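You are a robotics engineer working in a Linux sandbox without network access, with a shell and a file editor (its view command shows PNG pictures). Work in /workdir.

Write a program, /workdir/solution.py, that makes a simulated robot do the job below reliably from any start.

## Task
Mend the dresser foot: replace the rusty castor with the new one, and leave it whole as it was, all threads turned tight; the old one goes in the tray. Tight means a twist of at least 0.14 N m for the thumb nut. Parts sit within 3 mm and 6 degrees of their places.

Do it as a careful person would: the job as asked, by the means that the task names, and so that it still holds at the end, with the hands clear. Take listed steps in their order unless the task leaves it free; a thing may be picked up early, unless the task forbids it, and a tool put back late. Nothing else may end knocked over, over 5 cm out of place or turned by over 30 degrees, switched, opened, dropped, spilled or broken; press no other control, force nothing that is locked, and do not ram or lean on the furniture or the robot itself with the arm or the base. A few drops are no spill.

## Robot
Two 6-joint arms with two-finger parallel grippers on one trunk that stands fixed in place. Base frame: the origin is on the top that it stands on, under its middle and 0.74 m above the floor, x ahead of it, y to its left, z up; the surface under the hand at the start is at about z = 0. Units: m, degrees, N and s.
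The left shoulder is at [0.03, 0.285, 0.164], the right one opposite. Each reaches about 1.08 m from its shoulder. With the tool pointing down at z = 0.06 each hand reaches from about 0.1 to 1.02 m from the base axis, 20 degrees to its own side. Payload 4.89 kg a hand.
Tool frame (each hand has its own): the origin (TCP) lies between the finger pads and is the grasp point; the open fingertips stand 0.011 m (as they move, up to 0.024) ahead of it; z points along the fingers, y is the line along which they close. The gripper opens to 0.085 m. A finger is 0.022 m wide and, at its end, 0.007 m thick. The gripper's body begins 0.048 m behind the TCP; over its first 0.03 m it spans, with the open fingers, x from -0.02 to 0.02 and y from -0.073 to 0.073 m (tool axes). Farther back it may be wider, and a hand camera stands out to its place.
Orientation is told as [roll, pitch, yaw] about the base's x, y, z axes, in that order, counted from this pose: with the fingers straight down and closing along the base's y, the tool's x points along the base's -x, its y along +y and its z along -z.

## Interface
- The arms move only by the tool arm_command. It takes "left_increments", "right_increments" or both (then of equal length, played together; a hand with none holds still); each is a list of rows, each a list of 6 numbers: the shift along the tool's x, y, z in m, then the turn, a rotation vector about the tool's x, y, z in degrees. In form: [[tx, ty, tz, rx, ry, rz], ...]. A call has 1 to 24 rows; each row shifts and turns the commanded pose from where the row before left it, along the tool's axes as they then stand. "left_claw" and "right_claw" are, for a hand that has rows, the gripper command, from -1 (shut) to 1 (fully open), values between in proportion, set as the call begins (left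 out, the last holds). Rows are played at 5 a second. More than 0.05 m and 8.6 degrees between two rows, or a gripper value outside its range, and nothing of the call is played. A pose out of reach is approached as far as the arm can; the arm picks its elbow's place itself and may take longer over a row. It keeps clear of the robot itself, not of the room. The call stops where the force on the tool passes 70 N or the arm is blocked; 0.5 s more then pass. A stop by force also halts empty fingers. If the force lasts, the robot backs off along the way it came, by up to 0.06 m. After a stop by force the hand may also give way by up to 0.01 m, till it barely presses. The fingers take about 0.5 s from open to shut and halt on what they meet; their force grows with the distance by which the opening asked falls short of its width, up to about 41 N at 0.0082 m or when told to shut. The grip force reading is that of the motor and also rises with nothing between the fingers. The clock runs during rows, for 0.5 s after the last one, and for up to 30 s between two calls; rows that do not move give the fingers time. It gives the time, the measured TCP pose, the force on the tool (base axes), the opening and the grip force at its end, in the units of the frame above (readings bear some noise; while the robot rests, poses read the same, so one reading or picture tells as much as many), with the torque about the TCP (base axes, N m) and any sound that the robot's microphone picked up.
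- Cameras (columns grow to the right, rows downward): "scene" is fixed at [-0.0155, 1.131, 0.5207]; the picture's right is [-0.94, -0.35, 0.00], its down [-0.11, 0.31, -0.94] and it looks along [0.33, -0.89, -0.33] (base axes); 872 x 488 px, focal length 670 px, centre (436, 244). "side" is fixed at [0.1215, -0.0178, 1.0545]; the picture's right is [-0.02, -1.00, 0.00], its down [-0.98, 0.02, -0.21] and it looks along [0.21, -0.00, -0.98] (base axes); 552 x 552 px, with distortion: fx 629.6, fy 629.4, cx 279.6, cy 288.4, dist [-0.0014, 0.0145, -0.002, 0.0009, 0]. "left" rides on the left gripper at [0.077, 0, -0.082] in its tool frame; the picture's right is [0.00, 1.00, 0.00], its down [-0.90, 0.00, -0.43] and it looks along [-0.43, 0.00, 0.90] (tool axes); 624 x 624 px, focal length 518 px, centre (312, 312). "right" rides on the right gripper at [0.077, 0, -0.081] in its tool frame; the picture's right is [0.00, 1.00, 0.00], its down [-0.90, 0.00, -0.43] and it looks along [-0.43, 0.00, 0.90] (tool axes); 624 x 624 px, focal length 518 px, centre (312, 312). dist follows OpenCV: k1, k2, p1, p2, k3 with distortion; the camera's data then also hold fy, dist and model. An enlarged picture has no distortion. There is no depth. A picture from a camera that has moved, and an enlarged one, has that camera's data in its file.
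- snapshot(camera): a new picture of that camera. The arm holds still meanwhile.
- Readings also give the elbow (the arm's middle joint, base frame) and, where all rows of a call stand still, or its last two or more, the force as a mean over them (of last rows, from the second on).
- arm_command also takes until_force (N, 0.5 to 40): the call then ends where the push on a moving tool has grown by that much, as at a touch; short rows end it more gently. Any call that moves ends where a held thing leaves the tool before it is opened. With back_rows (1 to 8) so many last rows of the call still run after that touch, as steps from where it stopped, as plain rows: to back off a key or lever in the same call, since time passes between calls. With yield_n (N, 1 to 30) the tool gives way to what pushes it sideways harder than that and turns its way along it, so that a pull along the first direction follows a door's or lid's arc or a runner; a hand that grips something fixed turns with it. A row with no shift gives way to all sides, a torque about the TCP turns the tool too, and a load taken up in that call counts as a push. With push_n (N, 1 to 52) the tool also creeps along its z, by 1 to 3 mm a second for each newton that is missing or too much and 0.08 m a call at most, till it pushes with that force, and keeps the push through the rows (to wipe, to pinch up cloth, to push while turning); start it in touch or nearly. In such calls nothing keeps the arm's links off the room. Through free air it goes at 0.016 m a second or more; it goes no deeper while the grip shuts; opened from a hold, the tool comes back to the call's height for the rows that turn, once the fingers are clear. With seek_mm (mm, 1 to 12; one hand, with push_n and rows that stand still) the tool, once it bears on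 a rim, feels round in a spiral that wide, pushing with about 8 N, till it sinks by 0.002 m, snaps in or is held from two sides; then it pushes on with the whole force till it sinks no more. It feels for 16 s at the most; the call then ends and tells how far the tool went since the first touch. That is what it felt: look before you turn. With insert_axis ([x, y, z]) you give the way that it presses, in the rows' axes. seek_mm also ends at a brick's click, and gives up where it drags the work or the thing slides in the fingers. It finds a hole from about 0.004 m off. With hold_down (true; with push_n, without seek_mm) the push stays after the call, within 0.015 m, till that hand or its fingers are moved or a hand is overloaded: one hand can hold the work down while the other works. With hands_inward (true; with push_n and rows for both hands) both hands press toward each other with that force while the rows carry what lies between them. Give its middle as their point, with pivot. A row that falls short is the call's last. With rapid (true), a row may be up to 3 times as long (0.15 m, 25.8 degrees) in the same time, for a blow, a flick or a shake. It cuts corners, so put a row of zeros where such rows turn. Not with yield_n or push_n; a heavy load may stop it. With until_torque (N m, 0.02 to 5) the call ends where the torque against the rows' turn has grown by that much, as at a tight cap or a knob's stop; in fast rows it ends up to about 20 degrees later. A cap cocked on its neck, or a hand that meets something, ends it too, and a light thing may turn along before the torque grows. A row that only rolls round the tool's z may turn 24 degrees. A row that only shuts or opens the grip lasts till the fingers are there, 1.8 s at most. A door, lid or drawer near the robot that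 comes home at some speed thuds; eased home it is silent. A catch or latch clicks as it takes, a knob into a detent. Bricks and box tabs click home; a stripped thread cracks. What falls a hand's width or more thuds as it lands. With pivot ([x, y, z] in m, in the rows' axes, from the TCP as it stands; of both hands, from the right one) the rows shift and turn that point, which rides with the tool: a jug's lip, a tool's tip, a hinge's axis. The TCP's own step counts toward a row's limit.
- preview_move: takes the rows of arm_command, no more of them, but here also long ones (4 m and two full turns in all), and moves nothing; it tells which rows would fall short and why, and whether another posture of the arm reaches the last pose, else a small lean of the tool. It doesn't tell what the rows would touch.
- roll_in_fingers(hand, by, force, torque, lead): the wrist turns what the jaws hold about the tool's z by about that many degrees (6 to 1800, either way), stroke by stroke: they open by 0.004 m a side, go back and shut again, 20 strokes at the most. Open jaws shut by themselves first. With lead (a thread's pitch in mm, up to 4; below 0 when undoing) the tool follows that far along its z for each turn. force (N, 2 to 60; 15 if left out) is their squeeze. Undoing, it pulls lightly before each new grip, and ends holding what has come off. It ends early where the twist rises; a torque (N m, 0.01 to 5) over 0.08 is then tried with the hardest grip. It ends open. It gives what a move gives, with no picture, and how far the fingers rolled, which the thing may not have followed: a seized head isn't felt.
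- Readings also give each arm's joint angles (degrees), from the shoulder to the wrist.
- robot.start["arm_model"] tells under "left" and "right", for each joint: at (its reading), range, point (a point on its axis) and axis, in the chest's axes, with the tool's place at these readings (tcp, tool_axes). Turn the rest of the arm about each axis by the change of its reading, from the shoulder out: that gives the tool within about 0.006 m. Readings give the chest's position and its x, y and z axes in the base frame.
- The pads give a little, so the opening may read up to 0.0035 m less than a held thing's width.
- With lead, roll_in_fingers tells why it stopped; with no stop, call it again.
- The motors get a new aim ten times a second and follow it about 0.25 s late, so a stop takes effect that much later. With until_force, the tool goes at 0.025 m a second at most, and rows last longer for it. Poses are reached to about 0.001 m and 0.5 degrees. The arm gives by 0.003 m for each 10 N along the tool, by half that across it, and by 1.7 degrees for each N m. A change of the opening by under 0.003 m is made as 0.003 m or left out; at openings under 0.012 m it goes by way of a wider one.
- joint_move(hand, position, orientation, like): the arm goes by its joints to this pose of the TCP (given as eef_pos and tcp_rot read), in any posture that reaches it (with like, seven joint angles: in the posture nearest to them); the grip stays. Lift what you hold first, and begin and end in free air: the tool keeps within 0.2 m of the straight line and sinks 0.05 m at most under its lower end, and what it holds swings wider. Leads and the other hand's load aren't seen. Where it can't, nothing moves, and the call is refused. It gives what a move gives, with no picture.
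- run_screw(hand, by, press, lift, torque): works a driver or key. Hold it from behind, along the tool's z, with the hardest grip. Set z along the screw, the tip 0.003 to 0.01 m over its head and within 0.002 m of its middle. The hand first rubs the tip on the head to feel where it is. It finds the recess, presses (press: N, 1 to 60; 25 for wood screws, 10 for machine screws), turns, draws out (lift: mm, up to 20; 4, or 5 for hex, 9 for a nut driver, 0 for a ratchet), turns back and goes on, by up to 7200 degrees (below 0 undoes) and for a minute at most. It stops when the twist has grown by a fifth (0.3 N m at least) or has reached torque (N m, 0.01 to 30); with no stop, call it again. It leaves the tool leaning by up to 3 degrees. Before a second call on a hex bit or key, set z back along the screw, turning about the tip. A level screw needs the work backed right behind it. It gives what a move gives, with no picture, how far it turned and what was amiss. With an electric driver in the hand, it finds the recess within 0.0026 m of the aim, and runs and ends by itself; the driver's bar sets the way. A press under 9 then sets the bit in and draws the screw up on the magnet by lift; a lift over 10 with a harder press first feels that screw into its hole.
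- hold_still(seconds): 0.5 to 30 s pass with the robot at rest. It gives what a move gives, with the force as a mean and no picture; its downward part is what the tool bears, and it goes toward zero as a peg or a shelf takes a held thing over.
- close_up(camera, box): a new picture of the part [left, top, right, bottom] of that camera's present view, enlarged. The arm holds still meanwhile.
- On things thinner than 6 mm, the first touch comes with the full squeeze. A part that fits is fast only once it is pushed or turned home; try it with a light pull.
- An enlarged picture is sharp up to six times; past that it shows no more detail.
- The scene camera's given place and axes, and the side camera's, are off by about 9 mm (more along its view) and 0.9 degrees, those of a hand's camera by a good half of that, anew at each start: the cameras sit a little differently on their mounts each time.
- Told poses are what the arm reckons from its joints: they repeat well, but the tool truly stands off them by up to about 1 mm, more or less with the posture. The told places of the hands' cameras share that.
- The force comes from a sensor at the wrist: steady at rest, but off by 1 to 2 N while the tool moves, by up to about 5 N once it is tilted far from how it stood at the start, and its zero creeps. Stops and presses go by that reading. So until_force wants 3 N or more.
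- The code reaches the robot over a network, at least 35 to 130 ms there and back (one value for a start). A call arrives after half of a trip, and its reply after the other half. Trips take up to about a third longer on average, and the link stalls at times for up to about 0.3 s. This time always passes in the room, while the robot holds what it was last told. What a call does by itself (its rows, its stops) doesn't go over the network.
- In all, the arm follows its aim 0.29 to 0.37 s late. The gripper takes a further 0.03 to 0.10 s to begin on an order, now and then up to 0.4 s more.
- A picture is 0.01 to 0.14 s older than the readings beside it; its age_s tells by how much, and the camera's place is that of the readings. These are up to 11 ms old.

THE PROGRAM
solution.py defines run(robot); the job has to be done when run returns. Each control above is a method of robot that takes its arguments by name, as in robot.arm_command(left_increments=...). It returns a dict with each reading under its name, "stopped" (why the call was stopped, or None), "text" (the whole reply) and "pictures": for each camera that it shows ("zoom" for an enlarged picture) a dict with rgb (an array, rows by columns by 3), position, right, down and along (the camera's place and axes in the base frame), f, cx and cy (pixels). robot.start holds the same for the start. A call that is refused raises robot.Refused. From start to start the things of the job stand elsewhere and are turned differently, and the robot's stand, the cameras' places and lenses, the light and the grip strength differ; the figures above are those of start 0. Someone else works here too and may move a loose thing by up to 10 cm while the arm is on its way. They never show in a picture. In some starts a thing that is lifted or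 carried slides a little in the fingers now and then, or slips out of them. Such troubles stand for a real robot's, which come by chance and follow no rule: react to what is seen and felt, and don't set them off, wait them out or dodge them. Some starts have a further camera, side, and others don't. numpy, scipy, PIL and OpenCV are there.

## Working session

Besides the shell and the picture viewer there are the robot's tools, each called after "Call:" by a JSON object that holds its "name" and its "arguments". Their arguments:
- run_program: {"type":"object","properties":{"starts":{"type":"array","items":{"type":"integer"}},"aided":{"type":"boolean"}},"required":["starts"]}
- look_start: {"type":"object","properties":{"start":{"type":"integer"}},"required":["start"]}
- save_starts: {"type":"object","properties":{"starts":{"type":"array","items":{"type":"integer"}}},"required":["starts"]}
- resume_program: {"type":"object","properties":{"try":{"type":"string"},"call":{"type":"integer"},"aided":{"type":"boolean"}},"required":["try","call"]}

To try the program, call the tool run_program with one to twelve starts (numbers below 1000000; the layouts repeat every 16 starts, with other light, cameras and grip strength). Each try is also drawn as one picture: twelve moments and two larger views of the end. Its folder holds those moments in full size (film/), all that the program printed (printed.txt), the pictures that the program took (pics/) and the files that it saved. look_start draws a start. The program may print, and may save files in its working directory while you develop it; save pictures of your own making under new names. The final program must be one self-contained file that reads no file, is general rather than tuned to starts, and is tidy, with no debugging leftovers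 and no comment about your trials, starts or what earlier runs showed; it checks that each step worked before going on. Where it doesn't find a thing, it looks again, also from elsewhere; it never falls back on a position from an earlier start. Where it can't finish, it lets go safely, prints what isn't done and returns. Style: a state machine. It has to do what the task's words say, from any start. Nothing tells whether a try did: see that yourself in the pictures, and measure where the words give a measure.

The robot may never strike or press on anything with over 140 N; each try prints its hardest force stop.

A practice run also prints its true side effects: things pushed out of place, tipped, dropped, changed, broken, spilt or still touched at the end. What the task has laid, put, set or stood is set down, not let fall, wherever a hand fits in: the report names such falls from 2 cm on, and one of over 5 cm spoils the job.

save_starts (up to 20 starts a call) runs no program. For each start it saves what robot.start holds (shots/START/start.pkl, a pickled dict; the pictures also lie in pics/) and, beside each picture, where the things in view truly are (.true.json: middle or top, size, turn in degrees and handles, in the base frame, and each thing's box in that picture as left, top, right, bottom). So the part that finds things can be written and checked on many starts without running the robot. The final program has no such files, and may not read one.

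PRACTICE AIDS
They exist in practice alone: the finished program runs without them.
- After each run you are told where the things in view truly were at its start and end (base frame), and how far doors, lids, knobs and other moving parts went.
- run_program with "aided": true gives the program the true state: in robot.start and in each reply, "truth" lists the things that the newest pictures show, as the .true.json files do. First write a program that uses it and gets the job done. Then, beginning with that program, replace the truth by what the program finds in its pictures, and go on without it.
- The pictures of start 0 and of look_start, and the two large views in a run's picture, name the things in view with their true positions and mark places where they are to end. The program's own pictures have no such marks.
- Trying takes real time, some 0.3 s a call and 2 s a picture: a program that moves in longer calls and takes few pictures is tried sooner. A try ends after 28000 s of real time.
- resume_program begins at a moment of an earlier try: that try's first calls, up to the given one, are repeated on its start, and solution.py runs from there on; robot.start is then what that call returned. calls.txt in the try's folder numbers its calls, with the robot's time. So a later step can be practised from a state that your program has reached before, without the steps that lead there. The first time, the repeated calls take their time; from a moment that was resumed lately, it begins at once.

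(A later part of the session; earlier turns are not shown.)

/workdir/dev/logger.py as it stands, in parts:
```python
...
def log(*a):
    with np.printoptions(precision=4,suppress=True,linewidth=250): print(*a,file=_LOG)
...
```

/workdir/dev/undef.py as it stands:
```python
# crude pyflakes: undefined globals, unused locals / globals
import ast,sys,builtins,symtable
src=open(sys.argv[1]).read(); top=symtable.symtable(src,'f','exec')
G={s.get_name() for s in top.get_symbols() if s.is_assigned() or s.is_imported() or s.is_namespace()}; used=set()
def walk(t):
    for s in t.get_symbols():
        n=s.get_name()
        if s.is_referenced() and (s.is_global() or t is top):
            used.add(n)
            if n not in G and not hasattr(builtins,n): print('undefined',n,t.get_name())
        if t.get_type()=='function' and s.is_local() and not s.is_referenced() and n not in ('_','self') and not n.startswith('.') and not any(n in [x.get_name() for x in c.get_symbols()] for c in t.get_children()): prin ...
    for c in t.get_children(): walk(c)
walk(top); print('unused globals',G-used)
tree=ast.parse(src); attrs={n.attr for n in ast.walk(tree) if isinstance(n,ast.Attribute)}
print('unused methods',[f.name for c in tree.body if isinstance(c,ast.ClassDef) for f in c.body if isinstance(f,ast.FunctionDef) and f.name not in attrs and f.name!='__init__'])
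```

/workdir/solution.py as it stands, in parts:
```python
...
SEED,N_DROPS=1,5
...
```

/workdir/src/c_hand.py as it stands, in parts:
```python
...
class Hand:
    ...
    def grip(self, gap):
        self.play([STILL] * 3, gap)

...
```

Call:
{"name": "run_program", "arguments": {"starts": [1,2,4,5,6,7,8,10,11,12,13,15], "aided": true}}

```text
start 1: the program ran to its end; ended at 907 s after 564 calls; force stops 0; side effects: none; picture: runs/018_start1/film.png
truly, at the start (base frame, m): dresser foot middle [0.355, -0.047, 0.04], turned -83.0 degrees; new castor middle [0.266, -0.349, 0.014], turned 94.0 degrees; thumb nut middle [0.388, -0.052, 0.06], turned -83.0 degrees; thumb nut middle [0.299, -0.014, 0.06], turned -83.0 degrees; thumb nut middle [0.311, -0.11, 0.06], turned -83.0 degrees; rusty castor middle [0.347, -0.057, 0.054], turned -83.0 degrees; scrap tray top [0.259, 0.209, 0.013], turned -86.0 degrees; dresser foot leaflet middle [0.656, -0.059, 0.133], turned -87.0 degrees; rusty castor wheel middle [0.323, -0.06, 0.09], turned to -0.0 degrees (shut 0.0, open 360.0); rusty castor fork middle [0.332, -0.059, 0.067], turned to 0.0 degrees (shut 0.0, open 360.0); new castor wheel middle [0.29, -0.347, 0.05], turned to -0.0 degrees (shut 0.0, open 360.0); new castor fork middle [0.281, -0.348, 0.027], turned to -0.0 degrees (shut 0.0, open 360.0); castor work board middle [0.332, -0.031, 0.005], turned -86.0 degrees; tray middle [0.259, 0.209, 0.023], turned -86.0 degrees
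truly, at the end (base frame, m): dresser foot middle [0.354, -0.047, 0.04], turned -83.0 degrees; new castor middle [0.266, -0.349, 0.014], turned 94.0 degrees; thumb nut middle [0.405, -0.1, 0.057], turned -38.0 degrees; thumb nut middle [0.354, 0.002, 0.057], turned -46.0 degrees; thumb nut middle [0.358, -0.119, 0.057], turned -69.0 degrees; rusty castor middle [0.345, -0.057, 0.054], turned -83.0 degrees; scrap tray top [0.259, 0.209, 0.013], turned -86.0 degrees; rusty castor wheel middle [0.321, -0.059, 0.09], turned to -0.0 degrees (shut 0.0, open 360.0); rusty castor fork middle [0.33, -0.058, 0.067], turned to 0.0 degrees (shut 0.0, open 360.0); castor work board middle [0.332, -0.031, 0.005], turned -86.0 degrees; dresser foot leaflet middle [0.656, -0.059, 0.133], turned -87.0 degrees; new castor wheel middle [0.29, -0.347, 0.05], turned to -0.0 degrees (shut 0.0, open 360.0); tray middle [0.259, 0.209, 0.023], turned -86.0 degrees; new castor fork middle [0.281, -0.348, 0.027], turned to 0.0 degrees (shut 0.0, open 360.0)
truly, parts that move: rusty castor wheel turns from 0 (shut) to 360 (open) degrees: -0 at the start, -0 to -0 on the way, -0 at the end; rusty castor fork turns from 0 (shut) to 360 (open) degrees: 0 at the start, 0 to 0 on the way, 0 at the end; new castor wheel turns from 0 (shut) to 360 (open) degrees: -0 at the start, -0 to -0 on the way, -0 at the end; new castor fork turns from 0 (shut) to 360 (open) degrees: -0 at the start, -0 to -0 on the way, 0 at the end

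start 2: the program ran to its end; ended at 625 s after 419 calls; force stops 0; side effects: none; picture: runs/018_start2/film.png
truly, at the start (base frame, m): dresser foot middle [0.341, -0.002, 0.04], turned -88.0 degrees; new castor middle [0.196, -0.285, 0.014], turned 107.0 degrees; thumb nut middle [0.373, -0.009, 0.06], turned -88.0 degrees; thumb nut middle [0.288, 0.036, 0.06], turned -88.0 degrees; thumb nut middle [0.291, -0.061, 0.06], turned -88.0 degrees; rusty castor middle [0.331, -0.011, 0.054], turned -88.0 degrees; scrap tray top [0.286, 0.234, 0.013], turned -91.0 degrees; dresser foot leaflet middle [0.628, 0.033, 0.133], turned -90.0 degrees; rusty castor wheel middle [0.307, -0.012, 0.09], turned to -0.0 degrees (shut 0.0, open 360.0); rusty castor fork middle [0.316, -0.012, 0.067], turned to 0.0 degrees (shut 0.0, open 360.0); new castor wheel middle [0.219, -0.278, 0.05], turned to -0.0 degrees (shut 0.0, open 360.0); castor work board middle [0.339, -0.012, 0.005], turned -91.0 degrees; new castor fork middle [0.21, -0.281, 0.027], turned to 0.0 degrees (shut 0.0, open 360.0); tray middle [0.286, 0.234, 0.023], turned -91.0 degrees
truly, at the end (base frame, m): dresser foot middle [0.342, -0.001, 0.04], turned -87.0 degrees; new castor middle [0.196, -0.286, 0.014], turned 107.0 degrees; thumb nut middle [0.389, -0.059, 0.057], turned 40.0 degrees; thumb nut middle [0.346, 0.048, 0.057], turned -51.0 degrees; thumb nut middle [0.311, -0.041, 0.064], turned -83.0 degrees; rusty castor middle [0.333, -0.01, 0.054], turned -87.0 degrees; scrap tray top [0.287, 0.234, 0.013], turned -91.0 degrees; rusty castor wheel middle [0.312, -0.004, 0.09], turned to -24.1 degrees (shut 0.0, open 360.0); rusty castor fork middle [0.319, -0.01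, 0.067], turned to -42.3 degrees (shut 0.0, open 360.0); castor work board middle [0.339, -0.012, 0.005], turned -91.0 degrees; new castor wheel middle [0.219, -0.279, 0.05], turned to 0.0 degrees (shut 0.0, open 360.0); new castor fork middle [0.21, -0.281, 0.027], turned to 0.0 degrees (shut 0.0, open 360.0); tray middle [0.287, 0.234, 0.023], turned -91.0 degrees; dresser foot leaflet middle [0.628, 0.033, 0.133], turned -90.0 degrees
truly, parts that move: rusty castor wheel turns from 0 (shut) to 360 (open) degrees: -0 at the start, -25.8 to -0 on the way, -24.1 at the end; rusty castor fork turns from 0 (shut) to 360 (open) degrees: 0 at the start, -46.3 to 0 on the way, -42.3 at the end; new castor wheel turns from 0 (shut) to 360 (open) degrees: -0 at the start, -0 to -0 on the way, 0 at the end; new castor fork turns from 0 (shut) to 360 (open) degrees: 0 at the start, 0 to 0 on the way, 0 at the end
Trouble in right_nut: something is in the way.
Trouble in right_nut: something is in the way.
Trouble in right_nut: something is in the way.
Trouble in right_nut: something is in the way.
Trouble in right_nut: something is in the way.
Trouble in right_nut: something is in the way.
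Not done: a nut is laid; a nut is laid; a nut is stray; the new castor is not on the foot; the old castor is not in the tray.

start 4: the program ran to its end; ended at 761 s after 464 calls; force stops 0; side effects: none; picture: runs/018_start4/film.png
truly, at the start (base frame, m): dresser foot middle [0.405, 0.126, 0.04], turned -80.0 degrees; new castor middle [0.231, -0.137, 0.014], turned -82.0 degrees; thumb nut middle [0.438, 0.122, 0.06], turned -80.0 degrees; thumb nut middle [0.347, 0.155, 0.06], turned -80.0 degrees; thumb nut middle [0.364, 0.06, 0.06], turned -80.0 degrees; rusty castor middle [0.396, 0.115, 0.054], turned -80.0 degrees; scrap tray top [0.269, 0.361, 0.013], turned -85.0 degrees; dresser foot leaflet middle [0.67, 0.083, 0.133], turned -90.0 degrees; rusty castor wheel middle [0.373, 0.111, 0.09], turned to -0.0 degrees (shut 0.0, open 360.0); rusty castor fork middle [0.382, 0.112, 0.067], turned to 0.0 degrees (shut 0.0, open 360.0); castor work board middle [0.345, 0.122, 0.005], turned -85.0 degrees; tray middle [0.269, 0.361, 0.023], turned -85.0 degrees; new castor wheel middle [0.207, -0.141, 0.05], turned to 0.0 degrees (shut 0.0, open 360.0)
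truly, at the end (base frame, m): dresser foot middle [0.404, 0.124, 0.04], turned -80.0 degrees; new castor middle [0.231, -0.137, 0.014], turned -82.0 degrees; thumb nut middle [0.455, 0.074, 0.057], turned -103.0 degrees; thumb nut middle [0.362, 0.139, 0.064], turned -46.0 degrees; thumb nut middle [0.41, 0.052, 0.057], turned 173.0 degrees; rusty castor middle [0.396, 0.113, 0.054], turned -80.0 degrees; scrap tray top [0.269, 0.361, 0.013], turned -85.0 degrees; rusty castor wheel middle [0.375, 0.103, 0.09], turned to 52.2 degrees (shut 0.0, open 360.0); rusty castor fork middle [0.381, 0.11, 0.067], turned to 34.5 degrees (shut 0.0, open 360.0); castor work board middle [0.345, 0.122, 0.005], turned -85.0 degrees; tray middle [0.269, 0.361, 0.023], turned -85.0 degrees; dresser foot leaflet middle [0.67, 0.083, 0.133], turned -90.0 degrees; new castor wheel middle [0.207, -0.141, 0.05], turned to 0.0 degrees (shut 0.0, open 360.0); new castor fork middle [0.216, -0.14, 0.027], turned to -0.0 degrees (shut 0.0, open 360.0)
truly, parts that move: rusty castor wheel turns from 0 (shut) to 360 (open) degrees: -0 at the start, -1.2 to 80 on the way, 52.2 at the end; rusty castor fork turns from 0 (shut) to 360 (open) degrees: 0 at the start, -25.6 to 34.5 on the way, 34.5 at the end; new castor wheel turns from 0 (shut) to 360 (open) degrees: 0 at the start, 0 to 0 on the way, 0 at the end; new castor fork turns from 0 (shut) to 360 (open) degrees: -0 at the start, -0 to -0 on the way, -0 at the end
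Trouble in right_nut: there is nothing between the fingers.
Trouble in right_nut: something is in the way.
Trouble in right_nut: something is in the way.
Trouble in right_nut: a place is out of reach.
Trouble in let_go: a place is out of reach.
Trouble in right_nut: a place is out of reach.
Trouble in let_go: a place is out of reach.
Trouble in right_nut: a place is out of reach.
Trouble in let_go: a place is out of reach.
Not done: a nut is stray; a nut is stray; a nut is stray; the new castor is not on the foot; the old castor is not in the tray.

start 5: the program ran to its end; ended at 547 s after 367 calls; force stops 0; side effects: none; picture: runs/018_start5/film.png
truly, at the start (base frame, m): dresser foot middle [0.35, 0.027, 0.04], turned -86.0 degrees; new castor middle [0.209, -0.25, 0.014], turned 170.0 degrees; thumb nut middle [0.383, 0.02, 0.06], turned -86.0 degrees; thumb nut middle [0.295, 0.063, 0.06], turned -86.0 degrees; thumb nut middle [0.302, -0.034, 0.06], turned -86.0 degrees; rusty castor middle [0.341, 0.018, 0.054], turned -86.0 degrees; scrap tray top [0.28, 0.264, 0.013], turned -90.0 degrees; dresser foot leaflet middle [0.662, 0.003, 0.133], turned -91.0 degrees; rusty castor wheel middle [0.317, 0.016, 0.09], turned to -0.0 degrees (shut 0.0, open 360.0); rusty castor fork middle [0.326, 0.016, 0.067], turned to 0.0 degrees (shut 0.0, open 360.0); tray middle [0.28, 0.264, 0.023], turned -90.0 degrees; castor work board middle [0.334, 0.018, 0.005], turned -90.0 degrees; new castor wheel middle [0.213, -0.226, 0.05], turned to -0.0 degrees (shut 0.0, open 360.0); new castor fork middle [0.212, -0.235, 0.027], turned to 0.0 degrees (shut 0.0, open 360.0)
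truly, at the end (base frame, m): dresser foot middle [0.349, 0.027, 0.04], turned -86.0 degrees; new castor middle [0.209, -0.25, 0.014], turned 170.0 degrees; thumb nut middle [0.398, -0.027, 0.057], turned -119.0 degrees; thumb nut middle [0.352, 0.076, 0.057], turned -51.0 degrees; thumb nut middle [0.33, -0.016, 0.064], turned -135.0 degrees; rusty castor middle [0.339, 0.018, 0.054], turned -86.0 degrees; scrap tray top [0.28, 0.263, 0.013], turned -90.0 degrees; rusty castor wheel middle [0.316, 0.022, 0.09], turned to 0.0 degrees (shut 0.0, open 360.0); rusty castor fork middle [0.324, 0.017, 0.067], turned to -32.3 degrees (shut 0.0, open 360.0); castor work board middle [0.334, 0.018, 0.005], turned -90.0 degrees; new castor wheel middle [0.214, -0.227, 0.05], turned to 0.0 degrees (shut 0.0, open 360.0); new castor fork middle [0.212, -0.236, 0.027], turned to -0.0 degrees (shut 0.0, open 360.0); tray middle [0.28, 0.263, 0.023], turned -90.0 degrees; dresser foot leaflet middle [0.662, 0.003, 0.133], turned -91.0 degrees
truly, parts that move: rusty castor wheel turns from 0 (shut) to 360 (open) degrees: -0 at the start, -0 to -0 on the way, 0 at the end; rusty castor fork turns from 0 (shut) to 360 (open) degrees: 0 at the start, -32.3 to 0.4 on the way, -32.3 at the end; new castor wheel turns from 0 (shut) to 360 (open) degrees: -0 at the start, -0 to -0 on the way, 0 at the end; new castor fork turns from 0 (shut) to 360 (open) degrees: 0 at the start, 0 to 0 on the way, -0 at the end
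Trouble in right_nut: something is in the way.
Trouble in right_nut: something is in the way.
Trouble in right_nut: something is in the way.
Trouble in right_nut: something is in the way.
Trouble in right_nut: something is in the way.
Trouble in right_nut: something is in the way.
Not done: a nut is laid; a nut is laid; a nut is stray; the new castor is not on the foot; the old castor is not in the tray.

start 6: the program ran to its end; ended at 909 s after 545 calls; force stops 0; side effects: none; picture: runs/018_start6/film.png
truly, at the start (base frame, m): dresser foot middle [0.324, -0.046, 0.04], turned -74.0 degrees; new castor middle [0.263, -0.314, 0.014], turned -68.0 degrees; thumb nut middle [0.357, -0.046, 0.06], turned -74.0 degrees; thumb nut middle [0.263, -0.023, 0.06], turned -74.0 degrees; thumb nut middle [0.29, -0.116, 0.06], turned -74.0 degrees; rusty castor middle [0.317, -0.058, 0.054], turned -74.0 degrees; scrap tray top [0.26, 0.203, 0.013], turned -88.0 degrees; dresser foot leaflet middle [0.659, -0.118, 0.133], turned -91.0 degrees; rusty castor wheel middle [0.294, -0.065, 0.09], turned to -0.0 degrees (shut 0.0, open 360.0); rusty castor fork middle [0.303, -0.062, 0.067], turned to 0.0 degrees (shut 0.0, open 360.0); tray middle [0.26, 0.203, 0.023], turned -88.0 degrees; castor work board middle [0.325, -0.04, 0.005], turned -88.0 degrees
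truly, at the end (base frame, m): dresser foot middle [0.323, -0.047, 0.04], turned -73.0 degrees; new castor middle [0.263, -0.314, 0.014], turned -68.0 degrees; thumb nut middle [0.381, -0.091, 0.057], turned -117.0 degrees; thumb nut middle [0.314, -0.001, 0.057], turned -178.0 degrees; thumb nut middle [0.339, -0.117, 0.057], turned -169.0 degrees; rusty castor middle [0.315, -0.059, 0.054], turned -73.0 degrees; scrap tray top [0.261, 0.202, 0.013], turned -88.0 degrees; rusty castor wheel middle [0.295, -0.07, 0.09], turned to -96.9 degrees (shut 0.0, open 360.0); rusty castor fork middle [0.301, -0.064, 0.067], turned to 32.1 degrees (shut 0.0, open 360.0); castor work board middle [0.326, -0.04, 0.005], turned -88.0 degrees; new castor wheel middle [0.241, -0.323, 0.05], turned to 0.0 degrees (shut 0.0, open 360.0); new castor fork middle [0.249, -0.32, 0.027], turned to -0.0 degrees (shut 0.0, open 360.0); dresser foot leaflet middle [0.659, -0.118, 0.133], turned -91.0 degrees; tray middle [0.261, 0.202, 0.023], turned -88.0 degrees
truly, parts that move: rusty castor wheel turns from 0 (shut) to 360 (open) degrees: -0 at the start, -97.3 to -0 on the way, -96.9 at the end; rusty castor fork turns from 0 (shut) to 360 (open) degrees: 0 at the start, -0.4 to 32.1 on the way, 32.1 at the end; new castor wheel turns from 0 (shut) to 360 (open) degrees: -0 at the start, -0 to -0 on the way, 0 at the end; new castor fork turns from 0 (shut) to 360 (open) degrees: -0 at the start, -0 to -0 on the way, -0 at the end
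Trouble in lay_nut: there is nothing between the fingers.
Trouble in tip_over: there is nothing between the fingers.

start 7: the program ran to its end; ended at 1060 s after 633 calls; force stops 0; side effects: none; picture: runs/018_start7/film.png
truly, at the start (base frame, m): dresser foot middle [0.339, 0.004, 0.04], turned -83.0 degrees; new castor middle [0.19, -0.235, 0.014], turned 106.0 degrees; thumb nut middle [0.372, -0.001, 0.06], turned -83.0 degrees; thumb nut middle [0.283, 0.037, 0.06], turned -83.0 degrees; thumb nut middle [0.294, -0.059, 0.06], turned -83.0 degrees; rusty castor middle [0.33, -0.006, 0.054], turned -83.0 degrees; scrap tray top [0.275, 0.243, 0.013], turned -90.0 degrees; dresser foot leaflet middle [0.619, -0.033, 0.133], turned -90.0 degrees; rusty castor wheel middle [0.306, -0.009, 0.09], turned to -0.0 degrees (shut 0.0, open 360.0); rusty castor fork middle [0.315, -0.008, 0.067], turned to 0.0 degrees (shut 0.0, open 360.0); tray middle [0.275, 0.243, 0.023], turned -90.0 degrees; castor work board middle [0.332, -0.002, 0.005], turned -90.0 degrees; new castor wheel middle [0.213, -0.229, 0.05], turned to -0.0 degrees (shut 0.0, open 360.0); new castor fork middle [0.204, -0.231, 0.027], turned to -0.0 degrees (shut 0.0, open 360.0)
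truly, at the end (base frame, m): dresser foot middle [0.338, 0.004, 0.04], turned -83.0 degrees; new castor middle [0.19, -0.236, 0.014], turned 106.0 degrees; thumb nut middle [0.387, -0.051, 0.057], turned -159.0 degrees; thumb nut middle [0.34, 0.052, 0.057], turned 7.0 degrees; thumb nut middle [0.341, -0.07, 0.057], turned -141.0 degrees; rusty castor middle [0.329, -0.006, 0.054], turned -83.0 degrees; scrap tray top [0.275, 0.243, 0.013], turned -90.0 degrees; rusty castor wheel middle [0.305, -0.009, 0.09], turned to -0.4 degrees (shut 0.0, open 360.0); rusty castor fork middle [0.314, -0.008, 0.067], turned to -0.0 degrees (shut 0.0, open 360.0); castor work board middle [0.332, -0.002, 0.005], turned -90.0 degrees; dresser foot leaflet middle [0.619, -0.033, 0.133], turned -90.0 degrees; new castor wheel middle [0.213, -0.229, 0.05], turned to -0.0 degrees (shut 0.0, open 360.0); new castor fork middle [0.204, -0.232, 0.027], turned to -0.0 degrees (shut 0.0, open 360.0); tray middle [0.275, 0.243, 0.023], turned -90.0 degrees
truly, parts that move: rusty castor wheel turns from 0 (shut) to 360 (open) degrees: -0 at the start, -0.4 to -0 on the way, -0.4 at the end; rusty castor fork turns from 0 (shut) to 360 (open) degrees: 0 at the start, 0 to 0 on the way, -0 at the end; new castor wheel turns from 0 (shut) to 360 (open) degrees: -0 at the start, -0 to -0 on the way, -0 at the end; new castor fork turns from 0 (shut) to 360 (open) degrees: -0 at the start, -0 to -0 on the way, -0 at the end
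Trouble in right_nut: something is in the way.
Trouble in find_stray_nut: a nut is not as it was.
Trouble in find_stray_nut: a nut is not as it was.

start 8: the program ran to its end; ended at 819 s after 552 calls; force stops 0; side effects: none; picture: runs/018_start8/film.png
truly, at the start (base frame, m): dresser foot middle [0.396, -0.021, 0.04], turned -96.0 degrees; new castor middle [0.219, -0.249, 0.014], turned 61.0 degrees; thumb nut middle [0.427, -0.034, 0.06], turned -96.0 degrees; thumb nut middle [0.349, 0.024, 0.06], turned -96.0 degrees; thumb nut middle [0.338, -0.072, 0.06], turned -96.0 degrees; rusty castor middle [0.385, -0.029, 0.054], turned -96.0 degrees; scrap tray top [0.293, 0.229, 0.013], turned -90.0 degrees; dresser foot leaflet middle [0.638, 0.043, 0.133], turned -89.0 degrees; rusty castor wheel middle [0.361, -0.026, 0.09], turned to -0.0 degrees (shut 0.0, open 360.0); rusty castor fork middle [0.37, -0.027, 0.067], turned to 0.0 degrees (shut 0.0, open 360.0); new castor wheel middle [0.24, -0.261, 0.05], turned to -0.0 degrees (shut 0.0, open 360.0); tray middle [0.293, 0.229, 0.023], turned -90.0 degrees; castor work board middle [0.346, -0.017, 0.005], turned -90.0 degrees; new castor fork middle [0.232, -0.256, 0.027], turned to 0.0 degrees (shut 0.0, open 360.0)
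truly, at the end (base frame, m): dresser foot middle [0.395, -0.022, 0.04], turned -96.0 degrees; new castor middle [0.219, -0.249, 0.014], turned 61.0 degrees; thumb nut middle [0.443, -0.06, 0.061], turned 48.0 degrees; thumb nut middle [0.407, 0.026, 0.057], turned -59.0 degrees; thumb nut middle [0.383, -0.093, 0.057], turned 166.0 degrees; rusty castor middle [0.383, -0.03, 0.054], turned -96.0 degrees; scrap tray top [0.293, 0.229, 0.013], turned -90.0 degrees; rusty castor wheel middle [0.36, -0.027, 0.09], turned to 0.1 degrees (shut 0.0, open 360.0); rusty castor fork middle [0.369, -0.028, 0.067], turned to -0.0 degrees (shut 0.0, open 360.0); castor work board middle [0.346, -0.017, 0.005], turned -90.0 degrees; dresser foot leaflet middle [0.638, 0.043, 0.133], turned -89.0 degrees; new castor wheel middle [0.24, -0.261, 0.05], turned to 0.0 degrees (shut 0.0, open 360.0); new castor fork middle [0.232, -0.257, 0.027], turned to -0.0 degrees (shut 0.0, open 360.0); tray middle [0.293, 0.229, 0.023], turned -90.0 degrees
truly, parts that move: rusty castor wheel turns from 0 (shut) to 360 (open) degrees: -0 at the start, -0 to 0.1 on the way, 0.1 at the end; rusty castor fork turns from 0 (shut) to 360 (open) degrees: 0 at the start, 0 to 0 on the way, -0 at the end; new castor wheel turns from 0 (shut) to 360 (open) degrees: -0 at the start, -0 to -0 on the way, 0 at the end; new castor fork turns from 0 (shut) to 360 (open) degrees: 0 at the start, 0 to 0 on the way, -0 at the end
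Trouble in right_nut: something is in the way.
Trouble in right_nut: something is in the way.
Trouble in right_nut: something is in the way.
Trouble in right_nut: something is in the way.
Trouble in right_nut: something is in the way.
Trouble in right_nut: something is in the way.
Not done: a nut is laid; a nut is stray; a nut is laid; the new castor is not on the foot; the old castor is not in the tray.

start 10: the program ran to its end; ended at 657 s after 448 calls; force stops 0; side effects: none; picture: runs/018_start10/film.png
truly, at the start (base frame, m): dresser foot middle [0.278, -0.001, 0.04], turned -84.0 degrees; new castor middle [0.203, -0.272, 0.014], turned 107.0 degrees; thumb nut middle [0.31, -0.007, 0.06], turned -84.0 degrees; thumb nut middle [0.222, 0.032, 0.06], turned -84.0 degrees; thumb nut middle [0.232, -0.064, 0.06], turned -84.0 degrees; rusty castor middle [0.269, -0.011, 0.054], turned -84.0 degrees; scrap tray top [0.271, 0.248, 0.013], turned -90.0 degrees; dresser foot leaflet middle [0.612, -0.065, 0.133], turned -90.0 degrees
truly, at the end (base frame, m): dresser foot middle [0.275, -0.001, 0.04], turned -84.0 degrees; new castor middle [0.203, -0.273, 0.014], turned 107.0 degrees; thumb nut middle [0.287, -0.114, 0.02], turned 166.0 degrees; thumb nut middle [0.276, 0.048, 0.057], turned 133.0 degrees; thumb nut middle [0.28, -0.071, 0.057], turned -134.0 degrees; rusty castor middle [0.266, -0.011, 0.054], turned -84.0 degrees; scrap tray top [0.271, 0.248, 0.013], turned -90.0 degrees; rusty castor wheel middle [0.242, -0.013, 0.09], turned to -0.0 degrees (shut 0.0, open 360.0); rusty castor fork middle [0.251, -0.012, 0.067], turned to 0.3 degrees (shut 0.0, open 360.0); new castor wheel middle [0.226, -0.266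, 0.05], turned to -0.0 degrees (shut 0.0, open 360.0); castor work board middle [0.325, 0.002, 0.005], turned -90.0 degrees; new castor fork middle [0.217, -0.268, 0.027], turned to -0.0 degrees (shut 0.0, open 360.0); dresser foot leaflet middle [0.612, -0.065, 0.133], turned -90.0 degrees; tray middle [0.271, 0.248, 0.023], turned -90.0 degrees
truly, parts that move: rusty castor wheel turns from 0 (shut) to 360 (open) degrees: -0 at the start, -0 to -0 on the way, -0 at the end; rusty castor fork turns from 0 (shut) to 360 (open) degrees: 0 at the start, 0 to 0.3 on the way, 0.3 at the end; new castor wheel turns from 0 (shut) to 360 (open) degrees: 0 at the start, 0 to 0 on the way, -0 at the end; new castor fork turns from 0 (shut) to 360 (open) degrees: 0 at the start, 0 to 0 on the way, -0 at the end
Trouble in find_stray_nut: a nut is not as it was.
Trouble in right_nut: something is in the way.
Trouble in right_nut: something is in the way.
Trouble in right_nut: something is in the way.
Trouble in right_nut: something is in the way.
Trouble in right_nut: something is in the way.
Trouble in right_nut: something is in the way.
Not done: a nut is laid; a nut is stray; a nut is laid; the new castor is not on the foot; the old castor is not in the tray.

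start 11: the program ran to its end; ended at 778 s after 479 calls; force stops 0; side effects: none; picture: runs/018_start11/film.png
truly, at the start (base frame, m): dresser foot middle [0.314, 0.075, 0.04], turned -101.0 degrees; new castor middle [0.199, -0.195, 0.014], turned 119.0 degrees; thumb nut middle [0.344, 0.061, 0.06], turned -101.0 degrees; thumb nut middle [0.271, 0.124, 0.06], turned -101.0 degrees; thumb nut middle [0.253, 0.029, 0.06], turned -101.0 degrees; rusty castor middle [0.303, 0.068, 0.054], turned -101.0 degrees; scrap tray top [0.254, 0.332, 0.013], turned -91.0 degrees; dresser foot leaflet middle [0.637, 0.189, 0.133], turned -89.0 degrees; tray middle [0.254, 0.332, 0.023], turned -91.0 degrees
truly, at the end (base frame, m): dresser foot middle [0.314, 0.076, 0.04], turned -101.0 degrees; new castor middle [0.2, -0.195, 0.014], turned 119.0 degrees; thumb nut middle [0.346, 0.01, 0.057], turned -78.0 degrees; thumb nut middle [0.331, 0.129, 0.06], turned 121.0 degrees; thumb nut middle [0.296, 0.007, 0.057], turned -177.0 degrees; rusty castor middle [0.302, 0.07, 0.054], turned -101.0 degrees; scrap tray top [0.254, 0.332, 0.013], turned -91.0 degrees; rusty castor wheel middle [0.279, 0.075, 0.09], turned to 4.1 degrees (shut 0.0, open 360.0); rusty castor fork middle [0.288, 0.073, 0.067], turned to -3.5 degrees (shut 0.0, open 360.0); castor work board middle [0.305, 0.086, 0.005], turned -91.0 degrees; new castor wheel middle [0.221, -0.183, 0.05], turned to -0.0 degrees (shut 0.0, open 360.0); tray middle [0.254, 0.332, 0.023], turned -91.0 degrees; new castor fork middle [0.213, -0.188, 0.027], turned to 0.0 degrees (shut 0.0, open 360.0); dresser foot leaflet middle [0.637, 0.189, 0.133], turned -89.0 degrees
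truly, parts that move: rusty castor wheel turns from 0 (shut) to 360 (open) degrees: -0 at the start, -0 to 4.1 on the way, 4.1 at the end; rusty castor fork turns from 0 (shut) to 360 (open) degrees: 0 at the start, -3.5 to 0.5 on the way, -3.5 at the end; new castor wheel turns from 0 (shut) to 360 (open) degrees: -0 at the start, -0 to -0 on the way, -0 at the end; new castor fork turns from 0 (shut) to 360 (open) degrees: 0 at the start, 0 to 0 on the way, 0 at the end
Trouble in lay_nut: a nut is not as it was.

start 12: the program ran to its end; ended at 624 s after 389 calls; force stops 0; side effects: none; picture: runs/018_start12/film.png
truly, at the start (base frame, m): dresser foot middle [0.377, -0.005, 0.04], turned -88.0 degrees; new castor middle [0.225, -0.303, 0.014], turned 124.0 degrees; thumb nut middle [0.409, -0.013, 0.06], turned -88.0 degrees; thumb nut middle [0.323, 0.032, 0.06], turned -88.0 degrees; thumb nut middle [0.327, -0.065, 0.06], turned -88.0 degrees; rusty castor middle [0.367, -0.015, 0.054], turned -88.0 degrees; scrap tray top [0.302, 0.242, 0.013], turned -94.0 degrees; new castor wheel middle [0.245, -0.29, 0.05], turned to -0.0 degrees (shut 0.0, open 360.0); new castor fork middle [0.238, -0.295, 0.027], turned to -0.0 degrees (shut 0.0, open 360.0); dresser foot leaflet middle [0.652, -0.038, 0.133], turned -90.0 degrees; rusty castor wheel middle [0.343, -0.016, 0.09], turned to -0.0 degrees (shut 0.0, open 360.0); rusty castor fork middle [0.352, -0.015, 0.067], turned to 0.0 degrees (shut 0.0, open 360.0); castor work board middle [0.339, -0.006, 0.005], turned -94.0 degrees
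truly, at the end (base frame, m): dresser foot middle [0.376, -0.005, 0.04], turned -88.0 degrees; new castor middle [0.225, -0.303, 0.014], turned 124.0 degrees; thumb nut middle [0.436, -0.04, 0.061], turned 90.0 degrees; thumb nut middle [0.382, 0.043, 0.057], turned -52.0 degrees; thumb nut middle [0.374, -0.078, 0.057], turned 173.0 degrees; rusty castor middle [0.366, -0.014, 0.054], turned -88.0 degrees; scrap tray top [0.302, 0.242, 0.013], turned -94.0 degrees; rusty castor wheel middle [0.342, -0.015, 0.09], turned to -0.0 degrees (shut 0.0, open 360.0); rusty castor fork middle [0.351, -0.015, 0.067], turned to 0.0 degrees (shut 0.0, open 360.0); castor work board middle [0.339, -0.006, 0.005], turned -94.0 degrees; dresser foot leaflet middle [0.652, -0.038, 0.133], turned -90.0 degrees; new castor wheel middle [0.245, -0.29, 0.05], turned to -0.0 degrees (shut 0.0, open 360.0); tray middle [0.302, 0.242, 0.023], turned -94.0 degrees; new castor fork middle [0.238, -0.295, 0.027], turned to -0.0 degrees (shut 0.0, open 360.0)
truly, parts that move: new castor wheel turns from 0 (shut) to 360 (open) degrees: -0 at the start, -0 to -0 on the way, -0 at the end; new castor fork turns from 0 (shut) to 360 (open) degrees: -0 at the start, -0 to -0 on the way, -0 at the end; rusty castor wheel turns from 0 (shut) to 360 (open) degrees: -0 at the start, -0 to -0 on the way, -0 at the end; rusty castor fork turns from 0 (shut) to 360 (open) degrees: 0 at the start, 0 to 0 on the way, 0 at the end
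Trouble in right_nut: something is in the way.
Trouble in right_nut: something is in the way.
Trouble in right_nut: something is in the way.
Trouble in right_nut: something is in the way.
Trouble in right_nut: something is in the way.
Trouble in right_nut: something is in the way.
Not done: a nut is laid; a nut is stray; a nut is laid; the new castor is not on the foot; the old castor is not in the tray.

start 13: the program ran to its end; ended at 952 s after 590 calls; force stops 0; side effects: none; picture: runs/018_start13/film.png
truly, at the start (base frame, m): dresser foot middle [0.395, 0.033, 0.04], turned -96.0 degrees; new castor middle [0.208, -0.185, 0.014], turned 70.0 degrees; thumb nut middle [0.426, 0.021, 0.06], turned -96.0 degrees; thumb nut middle [0.347, 0.078, 0.06], turned -96.0 degrees; thumb nut middle [0.337, -0.019, 0.06], turned -96.0 degrees; rusty castor middle [0.384, 0.026, 0.054], turned -96.0 degrees; scrap tray top [0.309, 0.285, 0.013], turned -91.0 degrees; dresser foot leaflet middle [0.655, 0.044, 0.133], turned -90.0 degrees; rusty castor wheel middle [0.36, 0.028, 0.09], turned to -0.0 degrees (shut 0.0, open 360.0); rusty castor fork middle [0.369, 0.027, 0.067], turned to 0.0 degrees (shut 0.0, open 360.0); new castor wheel middle [0.23, -0.193, 0.05], turned to -0.0 degrees (shut 0.0, open 360.0); castor work board middle [0.359, 0.039, 0.005], turned -91.0 degrees; new castor fork middle [0.222, -0.19, 0.027], turned to -0.0 degrees (shut 0.0, open 360.0); tray middle [0.309, 0.285, 0.023], turned -91.0 degrees
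truly, at the end (base frame, m): dresser foot middle [0.394, 0.034, 0.04], turned -95.0 degrees; new castor middle [0.208, -0.185, 0.014], turned 70.0 degrees; thumb nut middle [0.435, -0.028, 0.057], turned -53.0 degrees; thumb nut middle [0.406, 0.081, 0.057], turned -99.0 degrees; thumb nut middle [0.383, -0.038, 0.057], turned -152.0 degrees; rusty castor middle [0.383, 0.026, 0.054], turned -95.0 degrees; scrap tray top [0.309, 0.285, 0.013], turned -91.0 degrees; rusty castor wheel middle [0.359, 0.028, 0.09], turned to -0.0 degrees (shut 0.0, open 360.0); rusty castor fork middle [0.368, 0.027, 0.067], turned to 0.0 degrees (shut 0.0, open 360.0); castor work board middle [0.359, 0.039, 0.005], turned -91.0 degrees; dresser foot leaflet middle [0.655, 0.044, 0.133], turned -90.0 degrees; new castor wheel middle [0.231, -0.193, 0.05], turned to -0.0 degrees (shut 0.0, open 360.0); new castor fork middle [0.222, -0.19, 0.027], turned to -0.0 degrees (shut 0.0, open 360.0); tray middle [0.309, 0.285, 0.023], turned -91.0 degrees
truly, parts that move: rusty castor wheel turns from 0 (shut) to 360 (open) degrees: -0 at the start, -0 to -0 on the way, -0 at the end; rusty castor fork turns from 0 (shut) to 360 (open) degrees: 0 at the start, 0 to 0 on the way, 0 at the end; new castor wheel turns from 0 (shut) to 360 (open) degrees: -0 at the start, -0 to -0 on the way, -0 at the end; new castor fork turns from 0 (shut) to 360 (open) degrees: -0 at the start, -0 to -0 on the way, -0 at the end

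start 15: the program ran to its end; ended at 848 s after 593 calls; force stops 0; side effects: none; picture: runs/018_start15/film.png
truly, at the start (base frame, m): dresser foot middle [0.426, 0.095, 0.04], turned -92.0 degrees; new castor middle [0.287, -0.086, 0.014], turned -9.0 degrees; thumb nut middle [0.457, 0.085, 0.06], turned -92.0 degrees; thumb nut middle [0.375, 0.136, 0.06], turned -92.0 degrees; thumb nut middle [0.372, 0.04, 0.06], turned -92.0 degrees; rusty castor middle [0.415, 0.087, 0.054], turned -92.0 degrees; scrap tray top [0.314, 0.344, 0.013], turned -92.0 degrees; rusty castor wheel middle [0.391, 0.087, 0.09], turned to -0.0 degrees (shut 0.0, open 360.0); dresser foot leaflet middle [0.668, 0.128, 0.133], turned -91.0 degrees; rusty castor fork middle [0.401, 0.087, 0.067], turned to 0.0 degrees (shut 0.0, open 360.0); tray middle [0.314, 0.344, 0.023], turned -92.0 degrees; new castor wheel middle [0.283, -0.109, 0.05], turned to 0.0 degrees (shut 0.0, open 360.0); new castor fork middle [0.285, -0.1, 0.027], turned to 0.0 degrees (shut 0.0, open 360.0); castor work board middle [0.361, 0.097, 0.005], turned -92.0 degrees
truly, at the end (base frame, m): dresser foot middle [0.422, 0.096, 0.04], turned -91.0 degrees; new castor middle [0.287, -0.086, 0.014], turned -9.0 degrees; thumb nut middle [0.477, 0.069, 0.057], turned -144.0 degrees; thumb nut middle [0.429, 0.145, 0.057], turned -56.0 degrees; thumb nut middle [0.464, 0.037, 0.057], turned 95.0 degrees; rusty castor middle [0.412, 0.088, 0.054], turned -91.0 degrees; scrap tray top [0.314, 0.344, 0.013], turned -92.0 degrees; rusty castor wheel middle [0.388, 0.088, 0.09], turned to -0.0 degrees (shut 0.0, open 360.0); rusty castor fork middle [0.397, 0.088, 0.067], turned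 to 0.0 degrees (shut 0.0, open 360.0); castor work board middle [0.361, 0.097, 0.005], turned -92.0 degrees; dresser foot leaflet middle [0.668, 0.128, 0.133], turned -91.0 degrees; new castor wheel middle [0.283, -0.11, 0.05], turned to 0.0 degrees (shut 0.0, open 360.0); new castor fork middle [0.285, -0.101, 0.027], turned to -0.0 degrees (shut 0.0, open 360.0); tray middle [0.314, 0.344, 0.023], turned -92.0 degrees
truly, parts that move: rusty castor wheel turns from 0 (shut) to 360 (open) degrees: -0 at the start, -0 to -0 on the way, -0 at the end; rusty castor fork turns from 0 (shut) to 360 (open) degrees: 0 at the start, 0 to 0 on the way, 0 at the end; new castor wheel turns from 0 (shut) to 360 (open) degrees: 0 at the start, 0 to 0 on the way, 0 at the end; new castor fork turns from 0 (shut) to 360 (open) degrees: 0 at the start, 0 to 0 on the way, -0 at the end
Trouble in lay_nut: there is nothing between the fingers.
Trouble in lay_nut: the load does not come all the way down.
Trouble in right_nut: there is nothing between the fingers.
Trouble in right_nut: there is nothing between the fingers.
Trouble in lay_nut: the load does not come all the way down.
Trouble in right_nut: there is nothing between the fingers.
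Trouble in right_nut: something is in the way.
Trouble in right_nut: something is in the way.
Trouble in right_nut: something is in the way.
Trouble in right_nut: something is in the way.
Trouble in right_nut: something is in the way.
Trouble in right_nut: something is in the way.
Not done: a nut is laid; a nut is laid; a nut is stray; the new castor is not on the foot; the old castor is not in the tray.
```

```bash
cd /workdir
cat > /tmp/s18.py <<'E'
import sys,re,ast,glob,numpy as np
run=sys.argv[1]
for s in sys.argv[2:]:
    print('==',s); out=[]; foot=None; truth=None; seen=0
    for l in open(f'/workdir/runs/{run}_start{s}/log.txt'):
        l=l.rstrip()
        if l.startswith('#'): n=int(l[1:].split()[0]); last=l
        elif 'TRUTH' in l: truth=ast.literal_eval(l.split('TRUTH')[1].strip())
        elif l.startswith('FOOT'):
            v=np.array(re.findall(r'-?\d+\.\d*',l),float); foot=v[:2],np.radians(v[3])
        elif l.startswith('INJECT'): out.append(f'\n@{n} DROP')
        elif l.startswith('FALLEN'):
            v=np.array(re.findall(r'-?\d+\.?\d*',l),float); m=v[1:4]; d=m[:2]-foot[0]; c,s_=np.cos(foot[1]),np.sin(foot[1])
            t=min((t for t in truth if t[0]=='nut'),key=lambda t:np.hypot(t[1][0]-m[0],t[1][1]-m[1]))
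            a='flat' if v[6]==1 else 'ax%d'%np.degrees(np.arctan2(v[5],v[4])-foot[1])
            out.append(f'| #{n} q{v[0]:.1f} ({1e3*(c*d[0]+s_*d[1]):.0f},{1e3*(-s_*d[0]+c*d[1]):.0f},{1e3*m[2]:.0f}) {a} true z{t[1][2]*1e3:.0f} t{t[3]}'); seen=1
        elif l.startswith('COLLAR') and seen==1: out.append('col'+l.split()[1]); seen=0
        elif l.startswith('ROOMIEST'):
            v=np.array(re.findall(r'-?\d+\.?\d*',l),float); out.append(f'r{v[6]}'+(f'({v[4]:.0f},{v[5]:.0f})' if v[4]<50 else '')); seen=0
        elif l.startswith('TROUBLE'): out.append('!'+' '.join(l.split()[-3:]))
        elif l.startswith('STATE'): seen=0
    print(' '.join(out)[:1500])
E
python3 /tmp/s18.py 018 1 2 4 5 6 7 8 10 11 12 13 15
```

```text
== 1

@254 DROP | #266 q1.0 (-13,-82,62) flat true z57 t180 col0.33 r2.0(-20,0) r2.0 | #290 q0.9 (25,-63,62) ax53 true z61 t90 r2.0(-15,-12) r2.0 
@319 DROP | #331 q1.0 (-16,-72,62) flat true z57 t0 col0.01 
@358 DROP | #370 q0.9 (68,-7,62) flat true z62 t147 col0.68 r-0.0(-20,0) r0.4 | #393 q1.0 (-47,-65,62) flat true z58 t172 col0.37 r2.0(-20,0) r0.4 | #415 q1.0 (-51,-71,62) ax63 true z61 t90 r2.0(-15,0) r0.4 | #437 q1.0 (-49,-74,62) flat true z57 t0 col-0.01 
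@467 DROP | #479 q1.0 (27,-134,21) ax-87 true z21 t90 r2.0(-15,0) r0.4 | #502 q1.0 (-49,-74,62) flat true z57 t0 col-0.01 
@534 DROP | #546 q1.0 (74,-15,62) flat true z57 t0 col0.0
== 2

@255 DROP | #267 q0.9 (49,-43,62) ax-162 true z61 t90 r2.0(-15,12) r0.7 | #289 q1.0 (-47,-73,62) flat true z57 t0 col-0.0 
@318 DROP | #330 q0.9 (-12,-32,62) ax-176 true z64 t90 r-11.7(-15,12) r2.0 !in the way | #345 q1.0 (-13,-32,62) ax-172 true z64 t90 r-0.6(-15,12) r2.0 !in the way | #362 q1.0 (-13,-32,62) ax-172 true z64 t90 r-0.1(-15,12) r2.0 !in the way | #379 q1.0 (-13,-31,62) ax-172 true z64 t90 r0.7(-15,12) r2.0 !in the way | #396 q1.0 (-12,-32,62) ax-172 true z64 t90 r0.3(-15,12) r2.0 !in the way | #411 q1.0 (-13,-31,62) ax-172 true z64 t90 r0.7(-15,12) r2.0 !in the way
== 4

@251 DROP | #263 q1.0 (53,-84,62) flat true z57 t180 col0.35 r2.0(-20,0) r2.0 | #287 q1.0 (20,-59,62) ax50 true z61 t90 r2.0(-15,-12) r2.0 
@317 DROP | #329 q1.0 (3,-137,21) flat true z17 t0 col0.03 
@358 DROP | #370 q0.9 (-15,34,62) flat true z62 t50 col0.23 r2.0(-20,0) r0.8 !between the fingers | #387 q0.9 (-17,31,62) ax-150 true z64 t90 r-9.8(-8,12) r0.8 !in the way | #406 q1.0 (-17,31,62) ax-150 true z64 t90 r-9.8(-15,12) r0.8 !in the way | #423 q1.0 (-17,31,62) ax-150 true z64 t90 r-10.3(-15,12) r0.8 !out of reach !out of reach | #440 q0.9 (-16,31,62) ax-150 true z64 t90 r-11.0(-15,12) r0.8 !out of reach !out of reach | #457 q1.0 (-16,31,62) ax-145 true z64 t90 r-9.9(-15,12) r0.8 !out of reach !out of reach
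== 5

@253 DROP | #265 q1.0 (0,-31,62) ax130 true z64 t90 r-0.4(0,-12) r2.0 !in the way | #284 q1.0 (0,-31,62) ax125 true z64 t90 r0.4(0,-12) r2.0 !in the way | #301 q1.0 (0,-31,62) ax125 true z64 t90 r0.2(0,-12) r2.0 !in the way | #321 q1.0 (0,-31,62) ax125 true z64 t90 r0.3(0,-12) r2.0 !in the way | #340 q0.9 (0,-31,62) ax125 true z64 t90 r0.5(0,-12) r2.0 !in the way | #357 q1.0 (1,-31,62) ax125 true z64 t90 r0.5(0,-12) r2.0 !in the way
== 6
!between the fingers | #243 q1.0 (2,-56,62) flat true z57 t0 col-0.01 
@275 DROP | #287 q0.8 (-18,-121,21) flat true z20 t50 col0.23 r2.0(-20,0) r0.6 | #311 q1.0 (-45,-69,62) flat true z57 t0 col0.0 
@342 DROP | #354 q1.0 (55,-117,21) flat true z17 t0 col0.01 
@385 DROP | #397 q1.0 (24,25,62) ax-31 true z64 t90 r-2.6(-15,12) r0.6 | #423 q1.0 (-48,-71,62) flat true z57 t0 col0.0 
@451 DROP | #463 q1.0 (9,70,62) flat true z57 t180 col0.39 r0.6(-20,0) r0.6 | #486 q1.0 (-47,-68,62) ax58 true z61 t90 r2.0(-15,0) r0.6 | #511 q1.0 (-49,-74,62) flat true z57 t0 col-0.0 !between the fingers
== 7

@257 DROP | #269 q1.0 (63,-113,21) flat true z17 t0 col-0.02 
@298 DROP | #310 q0.7 (27,-103,21) flat true z20 t50 col0.26 r2.0(-20,0) r2.0 !in the way | #325 q0.7 (27,-102,21) flat true z20 t50 col0.24 r2.0(-20,0) r2.0 | #348 q0.9 (21,-52,62) flat true z60 t50 col0.09 !as it was | #361 q0.9 (20,-52,62) flat true z60 t50 col0.03 !as it was | #374 q0.9 (20,-52,62) flat true z60 t50 col0.16 r2.0(-20,0) r2.0 | #398 q1.0 (43,-55,62) flat true z57 t0 col0.0 
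@429 DROP | #441 q0.9 (19,55,62) flat true z60 t50 col0.23 r2.0(-20,0) r0.3 | #464 q1.0 (-56,-82,62) flat true z57 t180 col0.36 r2.0(-20,0) r0.3 | #488 q1.0 (-42,-70,62) ax69 true z61 t90 r2.0(-15,0) r0.3 | #510 q1.0 (-49,-74,62) flat true z57 t0 col0.0 
@539 DROP | #551 q1.0 (18,-157,21) ax-146 true z21 t90 r2.0(-15,0) r0.3 | #574 q1.0 (65,-53,62) flat true z57 t0 col0.01 
@602 DROP | #614 q1.0 (13,-120,21) flat true z17 t0 col0.0
== 8

@257 DROP | #269 q1.0 (22,-80,62) flat true z57 t0 col-0.03 
@300 DROP | #312 q0.9 (63,-28,62) flat true z60 t50 col0.17 r1.2(-20,0) r0.7 | #335 q1.0 (-57,-80,62) flat true z57 t180 col0.35 r2.0(-20,0) r0.7 | #358 q1.0 (-48,-69,62) ax66 true z61 t90 r2.0(-15,0) r0.7 | #382 q1.0 (-48,-73,62) flat true z57 t0 col0.01 
@411 DROP | #423 q1.0 (7,-71,62) flat true z57 t0 col0.01 
@452 DROP | #464 q1.0 (80,-26,62) ax-33 true z61 t90 r-5.9(-15,12) r0.7 !in the way | #480 q1.0 (80,-26,62) ax-33 true z61 t90 r-5.9(-15,12) r0.7 !in the way | #497 q1.0 (80,-26,62) ax-33 true z61 t90 r-5.9(-15,12) r0.7 !in the way | #513 q1.0 (80,-26,62) ax-33 true z61 t90 r-6.3(-15,12) r0.7 !in the way | #530 q1.0 (80,-26,62) ax-33 true z61 t90 r-5.9(-15,12) r0.7 !in the way | #545 q1.0 (80,-26,62) ax-33 true z61 t90 r-5.9(-15,12) r0.7 !in the way
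== 10

@255 DROP | #267 q1.0 (6,50,62) flat true z59 t22 col-0.0 
@296 DROP | #308 q1.0 (27,52,62) flat true z57 t0 col0.01 | #332 q0.7 (23,-102,21) flat true z20 t44 col0.04 !as it was | #345 q0.7 (23,-101,21) flat true z20 t44 col0.16 r2.0(-20,0) r0.3 !in the way | #360 q0.7 (23,-102,21) flat true z20 t45 col0.12 r2.0(-20,0) r0.3 !in the way | #375 q0.6 (23,-101,21) flat true z20 t45 col0.17 r2.0(-20,0) r0.3 !in the way | #390 q0.5 (23,-101,21) flat true z20 t47 | #393 q0.4 (23,-101,21) flat true z20 t47 | #396 q0.7 (23,-102,21) flat true z20 t47 col0.21 r2.0(-20,0) r0.3 !in the way | #413 q0.6 (23,-102,21) flat true z20 t50 | #416 q0.5 (24,-102,21) flat true z20 t50 | #419 q0.7 (24,-101,21) flat true z20 t50 col0.32 r2.0(-20,0) r0.3 !in the way | #434 q0.6 (24,-102,21) flat true z20 t50 | #437 q0.5 (24,-102,21) flat true z20 t50 | #440 q0.7 (24,-102,21) flat true z20 t50 col0.33 r2.0(-20,0) r0.3 !in the way
== 11

@257 DROP | #269 q1.0 (20,52,62) ax60 true z61 t90 r2.0(-15,0) r0.7 | #293 q1.0 (-48,-75,62) flat true z57 t0 col-0.01 
@324 DROP | #336 q1.0 (5,-155,21) flat true z17 t0 col0.01 
@365 DROP | #377 q1.0 (22,-70,62) flat true z57 t0 col0.01 
@405 DROP | #417 q0.9 (16,-123,21) flat true z20 t50 col0.07 !as it was 
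@448 DROP | #460 q1.0 (19,-45,62) flat true z57 t0 col0.02
== 12

@256 DROP | #268 q1.0 (18,-51,62) flat true z57 t0 col-0.01 
@295 DROP | #307 q1.0 (86,-26,62) ax-1 true z61 t90 r-0.8(-15,12) r0.8 !in the way | #322 q1.0 (87,-26,62) ax3 true z61 t90 r-2.4(-15,-12) r0.9 !in the way | #337 q1.0 (86,-26,62) ax3 true z61 t90 r-1.9(-15,-12) r0.9 !in the way | #352 q1.0 (86,-27,62) ax-6 true z61 t90 r-2.9(-15,12) r0.9 !in the way | #368 q1.0 (87,-27,62) ax-1 true z61 t90 r-1.2(-15,12) r0.9 !in the way | #383 q1.0 (87,-27,62) ax3 true z61 t90 r-2.3(-15,-12) r0.8 !in the way
== 13

@253 DROP | #265 q0.9 (1,77,62) flat true z57 t180 col0.48 r-0.2(-20,0) r0.8 | #288 q1.0 (-49,-66,62) ax65 true z61 t90 r2.0(-15,0) r0.8 | #310 q1.0 (-49,-73,62) flat true z57 t0 col0.0 
@340 DROP | #352 q1.0 (70,-51,62) ax-59 true z61 t90 r-4.3(0,-12) r0.8 | #375 q1.0 (-50,-75,62) flat true z57 t0 col0.0 
@406 DROP | #418 q0.9 (20,-140,21) ax-159 true z21 t90 r2.0(-15,0) r0.8 | #442 q1.0 (-49,-74,62) flat true z57 t0 col0.0 
@473 DROP | #485 q1.0 (-46,-129,21) ax125 true z21 t90 r2.0(-8,12) r2.0 | #507 q1.0 (18,-68,62) flat true z57 t0 col0.0 
@536 DROP | #548 q1.0 (31,1,62) ax180 true z64 t90 r2.0(0,0) r0.8 | #570 q1.0 (-51,-77,62) flat true z57 t0 col-0.0
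== 15

@254 DROP | #266 q0.9 (56,-33,62) ax-128 true z61 t90 r2.0(-15,0) r0.5 | #290 q1.0 (-47,-72,62) flat true z57 t0 col0.01 !between the fingers | #311 q0.9 (40,-54,62) ax31 true z61 t90 r-2.3(-15,12) r0.5 | #334 q1.0 (-49,-75,62) flat true z57 t0 col0.02 !the way down | #356 q0.8 (72,-37,62) ax61 true z61 t90 r-5.7(0,12) r0.5 !between the fingers | #374 q0.9 (76,-39,62) ax51 true z61 t90 r-7.0(0,12) r0.5 !between the fingers | #392 q0.8 (80,-44,62) ax40 true z61 t90 r-8.4(0,12) r0.6 | #415 q1.0 (-49,-76,62) flat true z57 t0 col-0.0 !the way down | #439 q0.8 (67,-64,62) flat true z60 t50 col0.17 r2.0(-20,0) r0.6 !between the fingers | #456 q1.0 (68,-68,62) ax-94 true z61 t90 r-3.7(-15,-12) r0.6 | #481 q1.0 (-49,-74,62) flat true z57 t0 col0.01 | #506 q0.9 (80,-17,62) flat true z57 t180 col0.35 r-4.9(-20,0) r2.0 !in the way | #523 q0.9 (80,-17,62) flat true z57 t180 col0.36 r-4.9(-20,0) r2.0 !in the way | #540 q0.9 (80,-18,62) flat true z57 t180 col0.28 r-4.9(-20,0) r2.0 !in the way | #557 q1.0 (80,-18,62) flat true z57 t180 col0.29 r-4.5(-20,0) r2.0 !in the way | #572 q1.0 (81,-17,62) flat true z57 t180 col0.35 r-4.2(-20,0) r2.0 !in the way | #587 q1.0 (81,-17,62) flat true z57 t180 col0.4 r-4.0(-20,0) r2.0 !in the way
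```

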